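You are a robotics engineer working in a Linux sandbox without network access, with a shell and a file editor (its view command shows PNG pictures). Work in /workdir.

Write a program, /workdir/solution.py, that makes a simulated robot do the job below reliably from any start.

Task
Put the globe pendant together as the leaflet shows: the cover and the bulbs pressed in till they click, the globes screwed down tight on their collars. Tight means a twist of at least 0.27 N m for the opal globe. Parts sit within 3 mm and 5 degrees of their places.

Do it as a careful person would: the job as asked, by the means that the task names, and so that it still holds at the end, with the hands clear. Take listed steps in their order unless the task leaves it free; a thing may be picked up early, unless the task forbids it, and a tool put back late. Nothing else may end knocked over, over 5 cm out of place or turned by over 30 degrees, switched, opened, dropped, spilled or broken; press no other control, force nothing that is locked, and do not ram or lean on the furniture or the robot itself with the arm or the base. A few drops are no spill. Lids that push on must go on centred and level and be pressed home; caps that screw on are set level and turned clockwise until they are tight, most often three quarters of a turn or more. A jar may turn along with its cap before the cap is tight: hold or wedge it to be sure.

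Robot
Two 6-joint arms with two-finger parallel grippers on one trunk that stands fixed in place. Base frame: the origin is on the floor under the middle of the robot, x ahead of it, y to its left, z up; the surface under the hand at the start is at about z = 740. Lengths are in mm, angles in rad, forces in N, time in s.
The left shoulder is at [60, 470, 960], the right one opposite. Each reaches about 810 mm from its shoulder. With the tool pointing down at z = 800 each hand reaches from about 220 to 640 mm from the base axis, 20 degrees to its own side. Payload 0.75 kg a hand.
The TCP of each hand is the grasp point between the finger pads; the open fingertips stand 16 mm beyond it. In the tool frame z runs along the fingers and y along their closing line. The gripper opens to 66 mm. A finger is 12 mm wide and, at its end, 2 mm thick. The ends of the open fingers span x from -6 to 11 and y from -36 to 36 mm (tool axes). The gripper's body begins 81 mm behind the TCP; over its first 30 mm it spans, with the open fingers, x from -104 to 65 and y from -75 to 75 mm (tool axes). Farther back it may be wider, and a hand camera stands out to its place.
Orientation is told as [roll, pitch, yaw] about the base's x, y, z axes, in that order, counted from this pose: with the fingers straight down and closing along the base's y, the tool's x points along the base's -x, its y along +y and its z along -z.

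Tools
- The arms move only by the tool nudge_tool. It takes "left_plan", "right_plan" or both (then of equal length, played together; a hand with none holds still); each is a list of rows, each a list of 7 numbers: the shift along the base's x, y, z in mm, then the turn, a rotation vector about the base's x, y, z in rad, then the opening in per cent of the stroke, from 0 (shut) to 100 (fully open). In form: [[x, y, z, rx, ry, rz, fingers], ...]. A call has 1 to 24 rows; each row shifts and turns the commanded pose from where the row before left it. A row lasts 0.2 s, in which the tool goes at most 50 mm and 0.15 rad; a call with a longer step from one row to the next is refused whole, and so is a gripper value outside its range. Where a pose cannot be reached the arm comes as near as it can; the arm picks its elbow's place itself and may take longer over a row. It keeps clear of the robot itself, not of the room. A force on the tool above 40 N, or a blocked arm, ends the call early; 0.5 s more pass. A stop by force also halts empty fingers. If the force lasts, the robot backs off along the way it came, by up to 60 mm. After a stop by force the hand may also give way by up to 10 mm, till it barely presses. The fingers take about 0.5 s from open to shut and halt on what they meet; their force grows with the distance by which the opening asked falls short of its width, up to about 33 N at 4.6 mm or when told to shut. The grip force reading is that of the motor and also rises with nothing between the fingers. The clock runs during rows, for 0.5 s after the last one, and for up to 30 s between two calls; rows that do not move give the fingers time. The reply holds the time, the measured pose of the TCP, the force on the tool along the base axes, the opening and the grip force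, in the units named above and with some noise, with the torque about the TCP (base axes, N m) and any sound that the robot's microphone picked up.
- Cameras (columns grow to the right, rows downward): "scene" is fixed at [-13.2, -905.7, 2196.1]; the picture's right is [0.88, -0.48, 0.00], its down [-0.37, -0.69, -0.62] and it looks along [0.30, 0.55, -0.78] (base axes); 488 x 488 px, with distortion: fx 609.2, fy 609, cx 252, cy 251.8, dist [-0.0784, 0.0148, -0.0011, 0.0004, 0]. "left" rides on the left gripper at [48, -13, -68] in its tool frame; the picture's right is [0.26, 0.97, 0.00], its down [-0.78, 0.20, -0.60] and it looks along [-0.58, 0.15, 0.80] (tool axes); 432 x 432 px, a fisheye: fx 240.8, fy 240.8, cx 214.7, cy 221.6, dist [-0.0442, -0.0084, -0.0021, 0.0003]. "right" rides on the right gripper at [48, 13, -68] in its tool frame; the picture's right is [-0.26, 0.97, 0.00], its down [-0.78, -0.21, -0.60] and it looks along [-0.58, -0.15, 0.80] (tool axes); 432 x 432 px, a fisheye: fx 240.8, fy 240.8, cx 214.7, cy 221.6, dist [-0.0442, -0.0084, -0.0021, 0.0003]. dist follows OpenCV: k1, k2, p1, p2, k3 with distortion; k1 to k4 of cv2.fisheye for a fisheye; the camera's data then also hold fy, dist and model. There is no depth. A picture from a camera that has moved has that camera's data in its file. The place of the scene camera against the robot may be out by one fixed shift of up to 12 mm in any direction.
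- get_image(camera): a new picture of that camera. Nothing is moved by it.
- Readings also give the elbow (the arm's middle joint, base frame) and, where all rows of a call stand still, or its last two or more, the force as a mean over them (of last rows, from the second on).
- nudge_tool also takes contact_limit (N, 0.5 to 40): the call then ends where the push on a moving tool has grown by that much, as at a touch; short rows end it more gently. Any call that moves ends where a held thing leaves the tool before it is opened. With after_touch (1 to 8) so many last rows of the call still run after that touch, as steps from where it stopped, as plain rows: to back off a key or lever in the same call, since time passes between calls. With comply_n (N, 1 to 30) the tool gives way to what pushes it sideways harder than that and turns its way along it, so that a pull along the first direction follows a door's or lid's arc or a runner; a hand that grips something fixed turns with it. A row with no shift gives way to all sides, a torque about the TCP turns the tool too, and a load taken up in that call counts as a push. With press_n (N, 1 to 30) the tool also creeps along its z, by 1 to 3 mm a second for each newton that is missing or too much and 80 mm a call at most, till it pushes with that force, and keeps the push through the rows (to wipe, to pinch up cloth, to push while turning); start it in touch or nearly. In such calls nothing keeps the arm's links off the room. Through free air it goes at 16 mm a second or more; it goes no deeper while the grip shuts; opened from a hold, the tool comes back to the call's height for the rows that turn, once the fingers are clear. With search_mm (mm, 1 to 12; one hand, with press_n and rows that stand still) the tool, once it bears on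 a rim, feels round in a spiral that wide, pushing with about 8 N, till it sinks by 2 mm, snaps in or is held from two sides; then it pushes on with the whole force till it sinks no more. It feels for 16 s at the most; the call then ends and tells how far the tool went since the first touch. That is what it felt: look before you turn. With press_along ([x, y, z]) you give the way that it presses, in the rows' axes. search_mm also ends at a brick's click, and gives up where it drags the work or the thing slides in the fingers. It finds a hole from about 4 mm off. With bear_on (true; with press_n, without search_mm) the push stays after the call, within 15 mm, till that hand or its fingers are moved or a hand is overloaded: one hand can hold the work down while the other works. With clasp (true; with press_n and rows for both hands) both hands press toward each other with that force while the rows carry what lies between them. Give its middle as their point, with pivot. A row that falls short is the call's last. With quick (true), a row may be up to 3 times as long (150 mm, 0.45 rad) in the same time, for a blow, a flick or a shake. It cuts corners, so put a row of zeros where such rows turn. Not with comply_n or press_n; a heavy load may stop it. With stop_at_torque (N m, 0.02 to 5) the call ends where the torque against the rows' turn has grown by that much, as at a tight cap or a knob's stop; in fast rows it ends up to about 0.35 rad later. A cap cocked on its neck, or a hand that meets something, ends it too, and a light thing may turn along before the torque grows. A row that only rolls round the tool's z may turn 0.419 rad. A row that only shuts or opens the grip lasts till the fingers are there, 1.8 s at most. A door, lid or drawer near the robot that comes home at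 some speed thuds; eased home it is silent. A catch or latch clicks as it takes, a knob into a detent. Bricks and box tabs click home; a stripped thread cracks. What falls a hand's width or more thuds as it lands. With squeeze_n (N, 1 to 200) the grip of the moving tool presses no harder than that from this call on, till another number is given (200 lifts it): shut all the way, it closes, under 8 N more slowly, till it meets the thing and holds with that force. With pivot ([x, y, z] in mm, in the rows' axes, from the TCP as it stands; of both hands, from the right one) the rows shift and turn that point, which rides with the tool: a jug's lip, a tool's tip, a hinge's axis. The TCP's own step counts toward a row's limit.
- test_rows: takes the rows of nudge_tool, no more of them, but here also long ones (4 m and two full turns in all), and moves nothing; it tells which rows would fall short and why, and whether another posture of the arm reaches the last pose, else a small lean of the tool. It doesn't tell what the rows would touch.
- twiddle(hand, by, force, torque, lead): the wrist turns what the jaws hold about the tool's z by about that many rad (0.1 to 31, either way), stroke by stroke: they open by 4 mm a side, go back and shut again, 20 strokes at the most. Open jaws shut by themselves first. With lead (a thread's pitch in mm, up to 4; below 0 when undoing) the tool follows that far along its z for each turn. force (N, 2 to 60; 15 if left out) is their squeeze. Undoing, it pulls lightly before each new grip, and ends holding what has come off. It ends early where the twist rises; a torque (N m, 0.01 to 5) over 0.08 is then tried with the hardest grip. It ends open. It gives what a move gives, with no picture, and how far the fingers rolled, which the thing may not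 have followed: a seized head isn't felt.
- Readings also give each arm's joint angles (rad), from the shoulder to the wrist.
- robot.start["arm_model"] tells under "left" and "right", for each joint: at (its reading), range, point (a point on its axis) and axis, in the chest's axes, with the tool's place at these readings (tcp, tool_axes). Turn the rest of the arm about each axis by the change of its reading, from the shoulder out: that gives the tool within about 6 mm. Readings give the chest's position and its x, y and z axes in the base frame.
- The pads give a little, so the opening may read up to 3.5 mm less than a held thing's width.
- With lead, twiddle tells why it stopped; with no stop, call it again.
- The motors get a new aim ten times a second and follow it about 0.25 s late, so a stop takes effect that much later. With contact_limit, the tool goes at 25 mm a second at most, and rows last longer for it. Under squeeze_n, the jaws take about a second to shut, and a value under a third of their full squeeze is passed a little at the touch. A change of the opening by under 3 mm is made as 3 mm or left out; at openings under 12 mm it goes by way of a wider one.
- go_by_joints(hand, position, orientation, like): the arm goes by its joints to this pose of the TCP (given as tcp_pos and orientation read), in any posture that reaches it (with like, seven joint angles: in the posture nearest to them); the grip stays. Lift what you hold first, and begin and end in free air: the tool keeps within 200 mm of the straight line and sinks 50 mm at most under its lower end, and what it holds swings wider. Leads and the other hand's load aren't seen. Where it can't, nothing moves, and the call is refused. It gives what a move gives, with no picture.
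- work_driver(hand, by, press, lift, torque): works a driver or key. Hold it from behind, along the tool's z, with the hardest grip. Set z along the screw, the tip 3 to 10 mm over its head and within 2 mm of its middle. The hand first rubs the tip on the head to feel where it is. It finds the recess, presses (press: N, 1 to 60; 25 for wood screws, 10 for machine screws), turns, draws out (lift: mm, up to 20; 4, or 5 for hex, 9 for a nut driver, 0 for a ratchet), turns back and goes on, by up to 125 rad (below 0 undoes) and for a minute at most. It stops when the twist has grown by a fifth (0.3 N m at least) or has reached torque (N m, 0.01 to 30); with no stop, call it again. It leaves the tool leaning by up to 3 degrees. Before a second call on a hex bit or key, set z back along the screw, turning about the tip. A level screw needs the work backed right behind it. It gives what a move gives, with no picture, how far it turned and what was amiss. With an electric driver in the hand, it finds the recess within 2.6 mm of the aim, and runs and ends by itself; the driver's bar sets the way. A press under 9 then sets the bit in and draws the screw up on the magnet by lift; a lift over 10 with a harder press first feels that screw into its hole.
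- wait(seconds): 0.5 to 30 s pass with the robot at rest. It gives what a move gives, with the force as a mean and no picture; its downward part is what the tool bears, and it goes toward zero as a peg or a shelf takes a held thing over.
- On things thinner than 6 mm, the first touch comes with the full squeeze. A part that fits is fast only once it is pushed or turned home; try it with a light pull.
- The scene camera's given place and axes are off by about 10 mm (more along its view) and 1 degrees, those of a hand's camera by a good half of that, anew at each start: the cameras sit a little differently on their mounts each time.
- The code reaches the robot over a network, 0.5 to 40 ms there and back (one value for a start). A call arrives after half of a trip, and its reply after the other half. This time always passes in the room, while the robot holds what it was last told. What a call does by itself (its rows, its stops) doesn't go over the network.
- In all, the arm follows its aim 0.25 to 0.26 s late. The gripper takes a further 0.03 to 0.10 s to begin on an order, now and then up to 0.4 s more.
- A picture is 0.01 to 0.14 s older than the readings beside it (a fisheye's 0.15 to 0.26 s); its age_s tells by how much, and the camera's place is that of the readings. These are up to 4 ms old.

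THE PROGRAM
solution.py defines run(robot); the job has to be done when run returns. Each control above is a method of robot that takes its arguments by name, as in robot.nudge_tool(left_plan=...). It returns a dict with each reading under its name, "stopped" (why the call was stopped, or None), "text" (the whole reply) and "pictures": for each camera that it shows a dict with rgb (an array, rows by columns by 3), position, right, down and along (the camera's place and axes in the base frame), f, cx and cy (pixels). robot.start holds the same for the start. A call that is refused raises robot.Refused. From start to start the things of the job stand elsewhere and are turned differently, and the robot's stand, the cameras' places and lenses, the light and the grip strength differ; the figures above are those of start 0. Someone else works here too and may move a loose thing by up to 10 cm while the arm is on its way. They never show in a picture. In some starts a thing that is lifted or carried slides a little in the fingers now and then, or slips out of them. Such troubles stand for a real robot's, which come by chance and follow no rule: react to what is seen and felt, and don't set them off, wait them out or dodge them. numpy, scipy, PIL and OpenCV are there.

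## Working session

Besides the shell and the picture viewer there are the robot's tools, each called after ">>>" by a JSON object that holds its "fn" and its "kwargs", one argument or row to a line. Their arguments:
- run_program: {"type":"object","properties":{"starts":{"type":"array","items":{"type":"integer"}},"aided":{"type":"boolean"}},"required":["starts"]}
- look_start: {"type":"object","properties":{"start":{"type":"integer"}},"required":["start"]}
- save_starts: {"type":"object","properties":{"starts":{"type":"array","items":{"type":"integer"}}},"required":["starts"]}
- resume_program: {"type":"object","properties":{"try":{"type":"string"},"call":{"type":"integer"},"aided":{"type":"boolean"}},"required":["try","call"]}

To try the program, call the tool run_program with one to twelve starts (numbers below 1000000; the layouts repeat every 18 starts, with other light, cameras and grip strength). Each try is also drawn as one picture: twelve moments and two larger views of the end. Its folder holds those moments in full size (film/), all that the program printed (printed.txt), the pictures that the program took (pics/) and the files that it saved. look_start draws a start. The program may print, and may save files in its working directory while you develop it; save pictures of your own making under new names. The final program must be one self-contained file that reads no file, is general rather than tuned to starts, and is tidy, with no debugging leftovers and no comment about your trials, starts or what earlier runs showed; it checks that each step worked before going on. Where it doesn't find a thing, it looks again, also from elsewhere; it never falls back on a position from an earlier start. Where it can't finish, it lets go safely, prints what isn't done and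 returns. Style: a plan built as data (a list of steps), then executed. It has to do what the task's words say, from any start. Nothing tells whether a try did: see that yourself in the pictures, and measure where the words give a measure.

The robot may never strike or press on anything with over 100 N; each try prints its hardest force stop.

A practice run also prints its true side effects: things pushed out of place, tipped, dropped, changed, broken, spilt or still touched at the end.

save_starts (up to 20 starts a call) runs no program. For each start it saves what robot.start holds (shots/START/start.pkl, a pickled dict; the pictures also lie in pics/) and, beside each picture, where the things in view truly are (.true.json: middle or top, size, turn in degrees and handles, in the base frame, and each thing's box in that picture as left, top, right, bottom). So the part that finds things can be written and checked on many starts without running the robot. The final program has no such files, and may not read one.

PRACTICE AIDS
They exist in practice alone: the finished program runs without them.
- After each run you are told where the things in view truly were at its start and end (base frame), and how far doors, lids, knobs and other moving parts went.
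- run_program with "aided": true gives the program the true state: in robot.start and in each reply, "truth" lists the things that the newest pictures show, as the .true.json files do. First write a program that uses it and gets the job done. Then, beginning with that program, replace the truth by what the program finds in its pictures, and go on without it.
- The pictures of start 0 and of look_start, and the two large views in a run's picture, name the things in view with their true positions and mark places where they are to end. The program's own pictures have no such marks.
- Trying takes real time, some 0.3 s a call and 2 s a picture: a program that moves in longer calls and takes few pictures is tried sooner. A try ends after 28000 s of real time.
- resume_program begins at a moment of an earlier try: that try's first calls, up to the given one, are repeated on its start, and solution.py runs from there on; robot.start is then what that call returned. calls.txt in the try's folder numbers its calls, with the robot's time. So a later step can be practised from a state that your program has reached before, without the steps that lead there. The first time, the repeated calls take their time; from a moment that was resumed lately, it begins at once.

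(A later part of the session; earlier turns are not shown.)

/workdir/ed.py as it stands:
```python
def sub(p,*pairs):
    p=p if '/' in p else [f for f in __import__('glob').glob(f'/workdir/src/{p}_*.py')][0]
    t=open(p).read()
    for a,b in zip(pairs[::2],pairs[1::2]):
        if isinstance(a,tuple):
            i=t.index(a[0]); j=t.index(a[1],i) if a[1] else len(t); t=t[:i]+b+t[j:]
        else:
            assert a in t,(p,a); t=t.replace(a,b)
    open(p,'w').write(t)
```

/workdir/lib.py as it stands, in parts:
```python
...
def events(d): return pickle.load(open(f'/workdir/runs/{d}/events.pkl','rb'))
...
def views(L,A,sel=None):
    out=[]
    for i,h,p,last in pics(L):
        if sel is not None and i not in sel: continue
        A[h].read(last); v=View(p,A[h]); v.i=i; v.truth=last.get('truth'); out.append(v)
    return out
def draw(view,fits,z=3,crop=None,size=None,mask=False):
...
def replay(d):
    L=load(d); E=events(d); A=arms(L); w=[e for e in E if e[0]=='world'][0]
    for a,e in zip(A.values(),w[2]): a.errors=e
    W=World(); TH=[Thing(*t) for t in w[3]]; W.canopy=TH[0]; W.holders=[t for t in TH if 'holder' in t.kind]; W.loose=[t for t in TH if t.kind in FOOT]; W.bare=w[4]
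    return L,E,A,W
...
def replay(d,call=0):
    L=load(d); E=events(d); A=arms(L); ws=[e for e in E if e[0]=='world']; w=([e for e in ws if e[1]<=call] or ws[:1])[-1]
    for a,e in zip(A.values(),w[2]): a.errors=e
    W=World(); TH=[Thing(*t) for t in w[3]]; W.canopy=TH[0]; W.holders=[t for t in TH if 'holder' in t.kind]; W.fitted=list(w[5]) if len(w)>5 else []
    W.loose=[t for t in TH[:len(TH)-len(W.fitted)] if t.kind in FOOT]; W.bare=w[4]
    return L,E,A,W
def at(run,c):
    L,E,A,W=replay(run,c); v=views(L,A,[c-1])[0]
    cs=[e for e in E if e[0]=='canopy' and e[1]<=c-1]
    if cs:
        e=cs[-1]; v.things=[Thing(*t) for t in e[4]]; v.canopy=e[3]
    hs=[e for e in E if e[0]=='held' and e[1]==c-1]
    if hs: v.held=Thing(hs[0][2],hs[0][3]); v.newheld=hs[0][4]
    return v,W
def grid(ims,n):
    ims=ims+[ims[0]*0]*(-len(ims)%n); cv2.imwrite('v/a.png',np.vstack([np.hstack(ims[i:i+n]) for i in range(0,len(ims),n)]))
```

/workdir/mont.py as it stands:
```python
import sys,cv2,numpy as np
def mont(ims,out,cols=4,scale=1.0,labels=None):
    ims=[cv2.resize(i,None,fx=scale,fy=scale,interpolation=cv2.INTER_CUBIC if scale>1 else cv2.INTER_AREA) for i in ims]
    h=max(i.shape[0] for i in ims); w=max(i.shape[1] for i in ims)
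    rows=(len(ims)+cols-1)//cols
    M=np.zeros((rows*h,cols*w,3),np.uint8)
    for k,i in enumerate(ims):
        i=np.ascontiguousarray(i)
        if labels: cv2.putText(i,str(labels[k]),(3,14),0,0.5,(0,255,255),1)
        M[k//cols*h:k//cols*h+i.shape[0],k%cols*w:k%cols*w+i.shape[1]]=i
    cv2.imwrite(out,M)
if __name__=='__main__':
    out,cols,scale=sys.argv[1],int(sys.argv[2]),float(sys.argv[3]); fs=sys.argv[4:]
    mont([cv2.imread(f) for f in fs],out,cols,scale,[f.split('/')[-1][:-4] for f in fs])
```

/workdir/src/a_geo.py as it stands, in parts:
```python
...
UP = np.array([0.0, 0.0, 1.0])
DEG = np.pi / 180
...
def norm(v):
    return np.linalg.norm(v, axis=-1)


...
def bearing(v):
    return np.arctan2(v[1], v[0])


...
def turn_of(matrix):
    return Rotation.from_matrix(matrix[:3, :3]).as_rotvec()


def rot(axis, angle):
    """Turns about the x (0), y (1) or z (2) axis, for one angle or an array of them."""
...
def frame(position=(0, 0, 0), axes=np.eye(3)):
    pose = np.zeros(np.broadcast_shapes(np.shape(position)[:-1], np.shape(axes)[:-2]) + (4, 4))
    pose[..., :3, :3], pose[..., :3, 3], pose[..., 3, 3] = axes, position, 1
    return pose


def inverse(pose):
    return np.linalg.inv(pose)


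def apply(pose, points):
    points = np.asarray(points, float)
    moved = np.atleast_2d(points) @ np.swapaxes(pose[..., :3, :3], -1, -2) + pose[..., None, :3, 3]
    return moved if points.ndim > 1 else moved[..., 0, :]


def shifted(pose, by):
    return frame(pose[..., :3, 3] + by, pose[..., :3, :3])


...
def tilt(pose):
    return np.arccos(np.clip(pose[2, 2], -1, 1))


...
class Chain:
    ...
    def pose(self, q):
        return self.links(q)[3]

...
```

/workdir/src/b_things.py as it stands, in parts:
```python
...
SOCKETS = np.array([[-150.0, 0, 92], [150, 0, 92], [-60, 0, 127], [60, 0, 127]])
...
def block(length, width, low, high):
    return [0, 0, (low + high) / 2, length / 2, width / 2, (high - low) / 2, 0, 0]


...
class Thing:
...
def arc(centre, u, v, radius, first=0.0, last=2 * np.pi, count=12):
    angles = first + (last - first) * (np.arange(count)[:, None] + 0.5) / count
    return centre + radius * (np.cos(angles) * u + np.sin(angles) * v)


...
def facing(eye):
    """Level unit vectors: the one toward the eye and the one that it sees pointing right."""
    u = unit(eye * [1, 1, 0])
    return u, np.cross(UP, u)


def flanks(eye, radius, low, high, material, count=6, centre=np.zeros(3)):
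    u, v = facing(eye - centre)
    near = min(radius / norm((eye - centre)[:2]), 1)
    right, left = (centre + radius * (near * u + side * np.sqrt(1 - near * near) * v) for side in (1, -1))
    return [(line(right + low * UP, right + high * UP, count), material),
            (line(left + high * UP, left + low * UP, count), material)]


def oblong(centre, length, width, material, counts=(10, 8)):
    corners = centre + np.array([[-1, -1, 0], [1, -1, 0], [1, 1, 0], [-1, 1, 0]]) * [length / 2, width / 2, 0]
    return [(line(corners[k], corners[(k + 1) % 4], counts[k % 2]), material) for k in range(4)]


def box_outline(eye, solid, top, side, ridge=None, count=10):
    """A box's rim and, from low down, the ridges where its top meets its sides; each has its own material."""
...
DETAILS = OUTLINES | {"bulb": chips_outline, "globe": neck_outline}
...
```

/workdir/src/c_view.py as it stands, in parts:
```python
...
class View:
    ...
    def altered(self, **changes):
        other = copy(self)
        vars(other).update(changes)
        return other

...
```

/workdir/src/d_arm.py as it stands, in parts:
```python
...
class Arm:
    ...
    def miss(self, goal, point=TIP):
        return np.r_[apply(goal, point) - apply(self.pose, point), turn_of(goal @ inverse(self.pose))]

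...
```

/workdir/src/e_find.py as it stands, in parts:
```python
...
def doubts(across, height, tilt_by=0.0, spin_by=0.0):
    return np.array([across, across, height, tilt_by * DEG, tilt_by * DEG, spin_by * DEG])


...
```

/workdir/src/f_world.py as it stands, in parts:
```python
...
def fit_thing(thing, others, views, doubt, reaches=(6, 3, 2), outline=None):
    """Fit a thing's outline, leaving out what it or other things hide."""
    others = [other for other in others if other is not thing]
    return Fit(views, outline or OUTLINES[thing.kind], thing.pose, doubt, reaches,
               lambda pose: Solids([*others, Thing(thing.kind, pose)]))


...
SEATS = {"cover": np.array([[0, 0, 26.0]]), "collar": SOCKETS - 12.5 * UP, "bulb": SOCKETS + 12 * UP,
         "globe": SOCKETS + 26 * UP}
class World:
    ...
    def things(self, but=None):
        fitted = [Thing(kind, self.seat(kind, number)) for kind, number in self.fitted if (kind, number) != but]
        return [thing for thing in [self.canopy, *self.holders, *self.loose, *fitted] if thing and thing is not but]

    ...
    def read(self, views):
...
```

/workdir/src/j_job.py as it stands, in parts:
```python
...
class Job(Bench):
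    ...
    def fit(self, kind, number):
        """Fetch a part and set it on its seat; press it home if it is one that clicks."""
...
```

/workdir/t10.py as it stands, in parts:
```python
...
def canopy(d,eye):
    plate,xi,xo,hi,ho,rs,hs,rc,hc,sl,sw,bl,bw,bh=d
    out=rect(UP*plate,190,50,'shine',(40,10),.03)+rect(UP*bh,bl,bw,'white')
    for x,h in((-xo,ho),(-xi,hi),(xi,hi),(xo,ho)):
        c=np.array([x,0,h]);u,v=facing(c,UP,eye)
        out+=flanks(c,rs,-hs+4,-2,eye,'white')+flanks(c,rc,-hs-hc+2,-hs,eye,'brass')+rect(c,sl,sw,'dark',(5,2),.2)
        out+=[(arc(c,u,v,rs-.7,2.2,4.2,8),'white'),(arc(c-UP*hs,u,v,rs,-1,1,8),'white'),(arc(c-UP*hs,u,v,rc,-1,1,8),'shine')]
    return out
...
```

View /workdir/v/a.png

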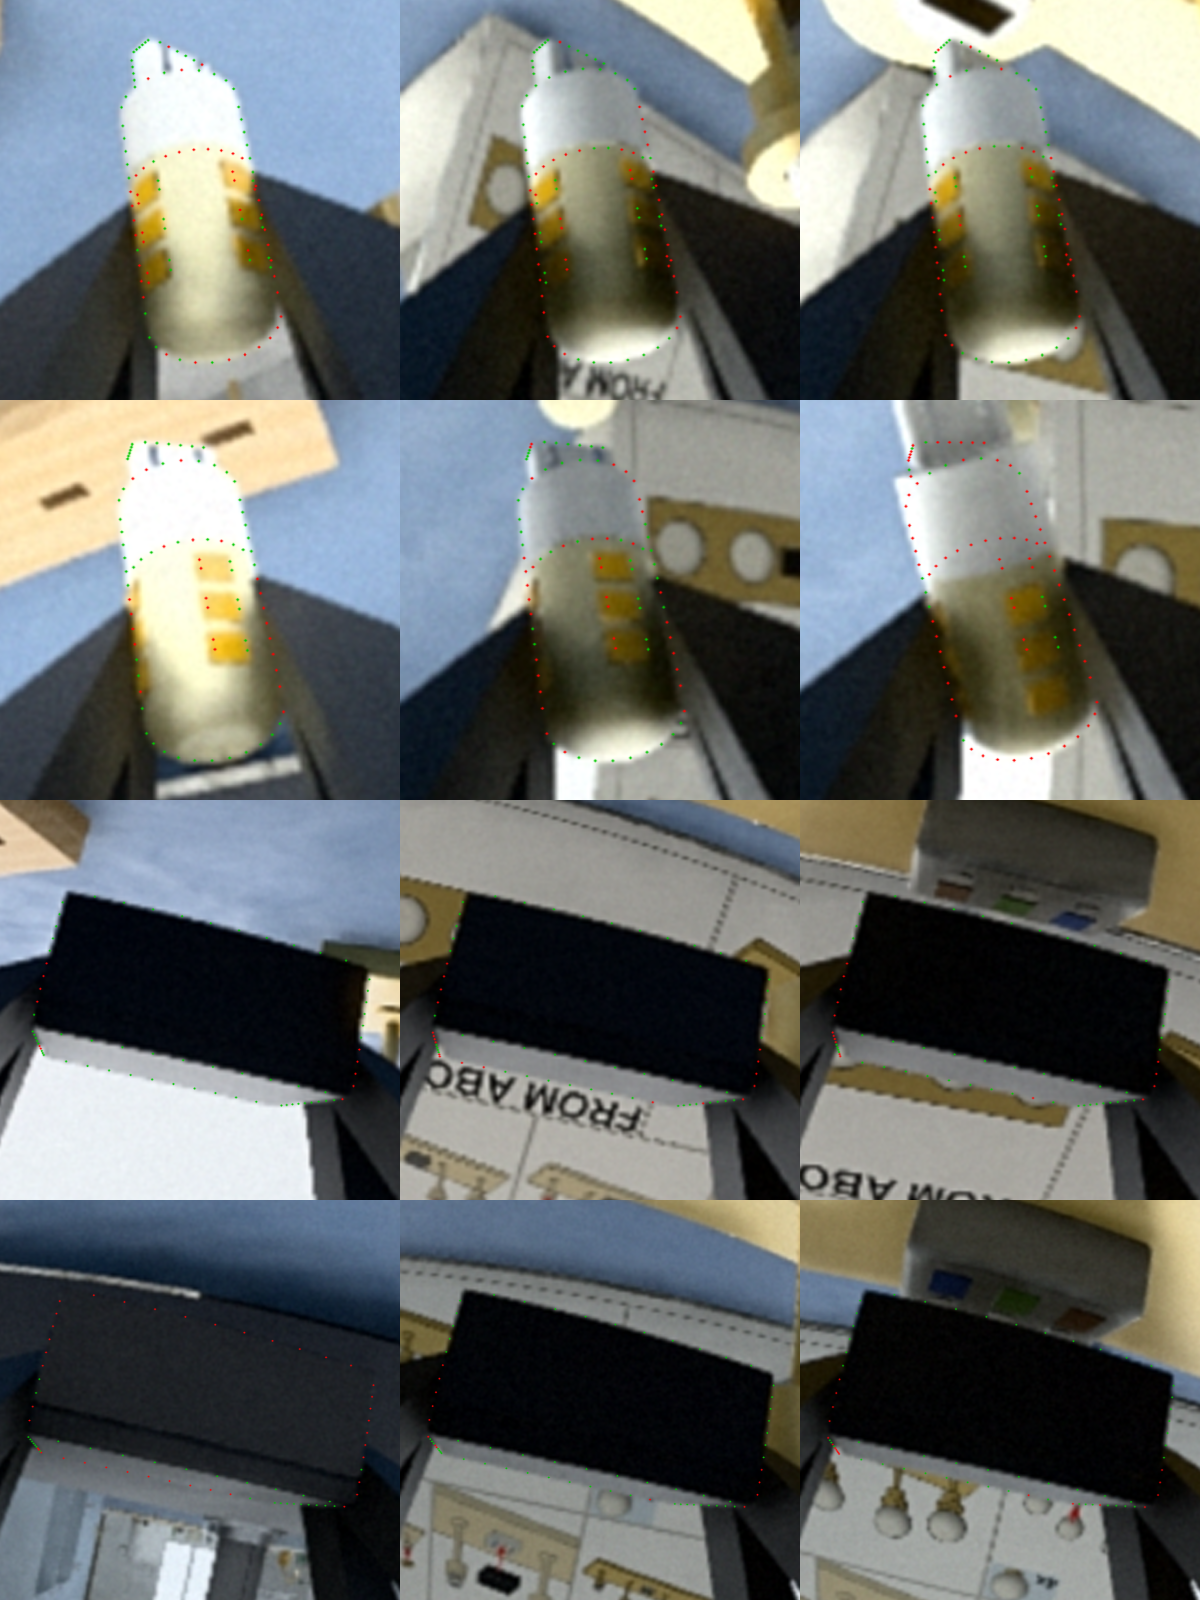

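```bash
cd /workdir; cat > t0.py <<'E'
from ed import sub
sub('b','arc(-1 * UP, *facing','arc(-1.3 * UP, *facing','oblong(0, 3.5, 3.5,','oblong(0, 3.8, 3.5,',
'def chips_outline','''def band_outline(eye):
    """A collar's outer side, which stands out even where its top looks like the canopy behind it."""
    u, v = facing(eye)
    return [(arc(4.5 * UP, u, v, 21, -1.3, 1.3, 24), "shine"), (arc(-4.5 * UP, u, v, 21, -1.2, 1.2, 24), "sooty"),
            (arc(4.5 * UP, u, v, 21, 1.3, 5, 16), "shine")]


def chips_outline''','''"globe": neck_outline}
''','''"globe": neck_outline}
SEATED = DETAILS | {"collar": band_outline}
''')
E
python3 t0.py; cat > t.py <<'E'
from lib import *
import re
ims=[]
for s in (2,3,14,17):
  run=f'012_start{s}'; N=open(f'runs/{run}/notes.txt').read(); E=events(run)
  todo=[(int(c),k,int(n),'IN ') for c,k,n in re.findall(r'(\d+) CHECK (\w+) (\d)',N)]; seen=set()
  for e in E:
    if e[0]=='aim' and e[2:4] not in seen: seen.add(e[2:4]); todo.append((e[1]+1,*e[2:4],'out'))
  for c,kind,n,what in todo:
    v,W=at(run,c); v.leniency=.4; oth=[t for t in v.things[1:] if what=='out' or not(t.kind==kind and norm(t.place-apply(v.canopy,SEATS[kind][n]))<9)]
    can=fit_thing(Thing('canopy',v.canopy),v.things[1:],[v.altered(leniency=0)],doubts(3,2,.7,1.5),(8,4,2,2)).pose
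    seat=can@frame(SEATS[kind][n]); oth=[Thing('canopy',can)]+oth
    f=max((fit_thing(Thing(kind, shifted(seat, rise * UP)), oth, [v], doubts(.3, 4, 1, 2), (6, 3, 2),SEATED[kind]) for rise in (0, 4, 8,12,17)), key=lambda fit: fit.sure)
    print(s,c,kind,what,'%.2f %.2f'%(f.support,f.sure),f.place-seat[:3,3],'t%.0f'%(tilt(f.pose)/DEG)); ims.append(draw(v,[f],4,25,200))
grid(ims,7)
E
python3 t.py | sort -k3,4
```

```text
3 379 bulb IN  0.55 0.41 [-0.   0.1  3.2] t1
3 353 bulb out 0.13 0.10 [ 0.1 -0.  16.5] t1
14 178 collar IN  0.72 0.52 [-0.3 -0.1  2.7] t0
14 309 collar IN  0.61 0.44 [0.1 0.  9.8] t0
17 253 collar IN  0.73 0.53 [ 0.1 -0.2  1.7] t0
17 318 collar IN  0.62 0.45 [-0.2  0.3  1.6] t0
17 455 collar IN  0.50 0.36 [ 0.1  0.1 11.1] t0
2 208 collar IN  0.61 0.44 [-0.2  0.2 -2.4] t0
2 354 collar IN  0.69 0.49 [ 0.  -0.   2.7] t0
3 165 collar IN  0.78 0.56 [-0.  -0.1 -0.5] t1
3 210 collar IN  0.80 0.57 [-0.1  0.1  3.3] t0
3 276 collar IN  0.88 0.63 [0.2 0.4 1. ] t0
3 313 collar IN  0.81 0.58 [0.  0.3 1. ] t0
14 139 collar out 0.19 0.13 [ 0.1  0.  15.2] t0
17 229 collar out 0.14 0.10 [-0.1 -0.  12.6] t0
17 282 collar out 0.16 0.11 [ 0.1 -0.   6.6] t0
2 170 collar out 0.17 0.12 [0.  0.1 8.8] t0
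3 141 collar out 0.19 0.13 [ 0.  -0.  19.1] t0
3 191 collar out 0.17 0.12 [ 0.  -0.  13.9] t0
3 230 collar out 0.20 0.15 [ 0.1 -0.1  7.7] t0
3 294 collar out 0.23 0.16 [-0.  -0.  16.2] t0
14 111 cover IN  0.94 0.69 [0.2 0.  0.4] t1
17 119 cover IN  0.91 0.67 [ 0.3 -0.   0.9] t2
2 145 cover IN  0.86 0.63 [ 0.2 -0.1  0.1] t1
3 116 cover IN  0.93 0.68 [ 0.2 -0.  -0.3] t1
14 82 cover out 0.14 0.11 [-0. -0. -1.] t0
17 84 cover out 0.17 0.13 [-0.  -0.  -1.2] t0
2 120 cover out 0.23 0.17 [ 0.  -0.  18.4] t0
3 87 cover out 0.19 0.14 [ 0.   0.  13.7] t1
```

View /workdir/v/a.png

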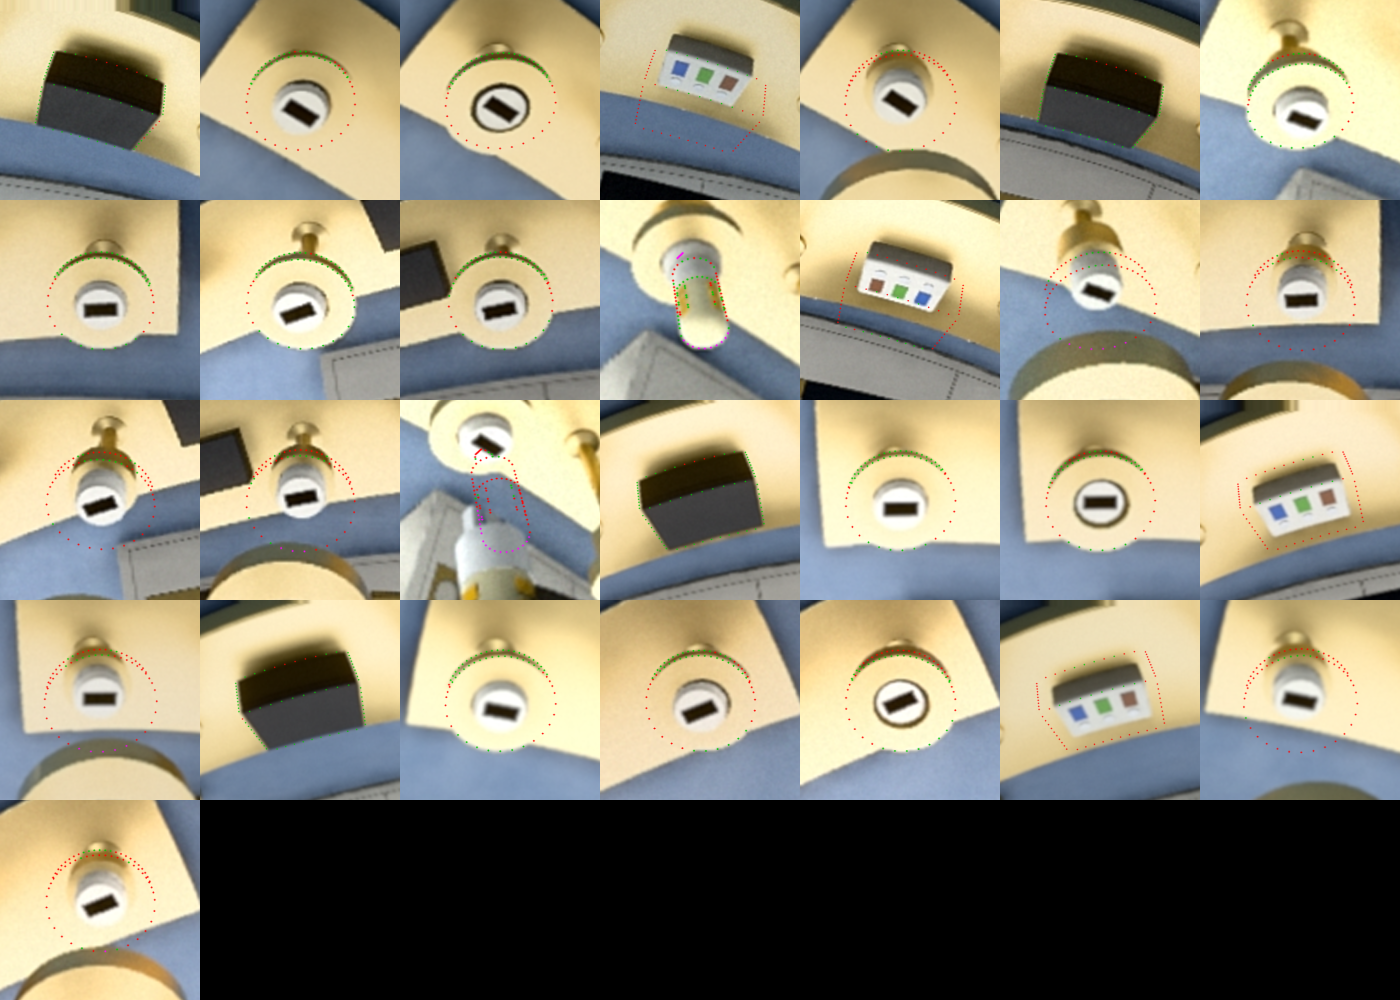

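```bash
cd /workdir; cat > t.py <<'E'
from lib import *
import lib
V=[]
for s in (2,3,14,17):
  run=f'012_start{s}'; L,E,A,W=replay(run)
  for e in E:
    if e[0]=='canopy' and e[1]<(380 if s==3 else 260):
        v=views(L,A,[e[1]])[0]; v.things=[Thing(*t) for t in e[4]]; v.c=W.canopy.pose; v.e=e[3]; V.append(v)
def out(w,h,dz,sl=(13,5.8),r=10.3,rt=9.6,cup=14.5):
  def f(eye):
    curves = oblong(h * UP, 280+w, w, "shine", (40, 12)) + box_outline(eye, block(37.6, 27.6, 16, 29.8), "white", "sooty")
    for top in SOCKETS+dz*UP:
        u, v = facing(eye - top)
        curves += flanks(eye, r, -14, -1, "white", 8, top) + flanks(eye, cup, -39, -17, "brass", 10, top)
        curves += oblong(top, *sl, "dark", (8, 3)) + flanks(eye, 4, 22 - top[2], 50 - top[2], "warm", 5, top)
        curves += [(arc(top, u, v, rt, 2.2, 4.2, 8), "white"), (arc(top - 17 * UP, u, v, r, -1, 1, 8), "white")]
    return curves
  return f
for a in [(100,16,0),(99,16,0),(98,16,0),(97,16,0),(98,16,.5),(98,16,-.5),(98,16,0,(12.6,5.4)),(98,16,0,(13,5.8),10),(98,16,0,(13,5.8),10.3,9.3),(98,16,0,(13,5.8),10.3,9.6,14)]:
    F=[fit_thing(Thing('canopy',frame([*v.e[:2,3],740],rot(2,bearing(v.e[:,0])))),v.things[1:],[v],doubts(3,2,.7,1.5),(8,4,2,2),out(*a)) for v in V]
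    D=np.array([np.r_[f.place-v.c[:3,3],turn_of(f.pose@inverse(v.c))/DEG] for f,v in zip(F,V)])
    print(a,'%.3f'%np.mean([f.sure for f in F]),'rms %.3f'%np.mean([f.miss[f.state==2].std() for f in F]),'bloom %.2f'%np.mean([f.bloom for f in F]),(D.mean(0)*100).round(),(D.std(0)*100).round())
E
python3 t.py
```

```text
(100, 16, 0) 0.651 rms 0.346 bloom -0.19 [ 11.  39. -66.   2. -12.   1.] [115.  85.  76.  20.  32.  33.]
(99, 16, 0) 0.655 rms 0.335 bloom -0.14 [  3.  22. -32.  -3. -21.  -1.] [110.  70.  54.  14.  28.  31.]
(98, 16, 0) 0.652 rms 0.341 bloom -0.07 [-10.   5.   4.  -7. -32.  -3.] [109.  63.  46.  14.  24.  28.]
(97, 16, 0) 0.643 rms 0.353 bloom 0.02 [-19. -11.  34. -10. -43.  -3.] [115.  65.  59.  17.  26.  29.]
(98, 16, 0.5) 0.650 rms 0.342 bloom -0.05 [ -1.   5. -17.  -6. -40.  -2.] [111.  64.  42.  14.  25.  29.]
(98, 16, -0.5) 0.655 rms 0.335 bloom -0.08 [-17.   5.  24.  -8. -24.  -3.] [110.  62.  52.  15.  23.  28.]
(98, 16, 0, (12.6, 5.4)) 0.653 rms 0.354 bloom -0.10 [-10.   3.   8.  -7. -33.  -3.] [109.  63.  47.  14.  24.  28.]
(98, 16, 0, (13, 5.8), 10) 0.646 rms 0.336 bloom -0.07 [ -6.   4.   1.  -7. -36.  -3.] [110.  62.  45.  14.  23.  29.]
(98, 16, 0, (13, 5.8), 10.3, 9.3) 0.654 rms 0.331 bloom -0.07 [-11.   5.   6.  -7. -32.  -3.] [109.  63.  46.  14.  24.  28.]
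(98, 16, 0, (13, 5.8), 10.3, 9.6, 14) 0.685 rms 0.328 bloom -0.07 [ -3.   7.  -1.  -7. -31.  -4.] [111.  61.  48.  15.  24.  27.]
```

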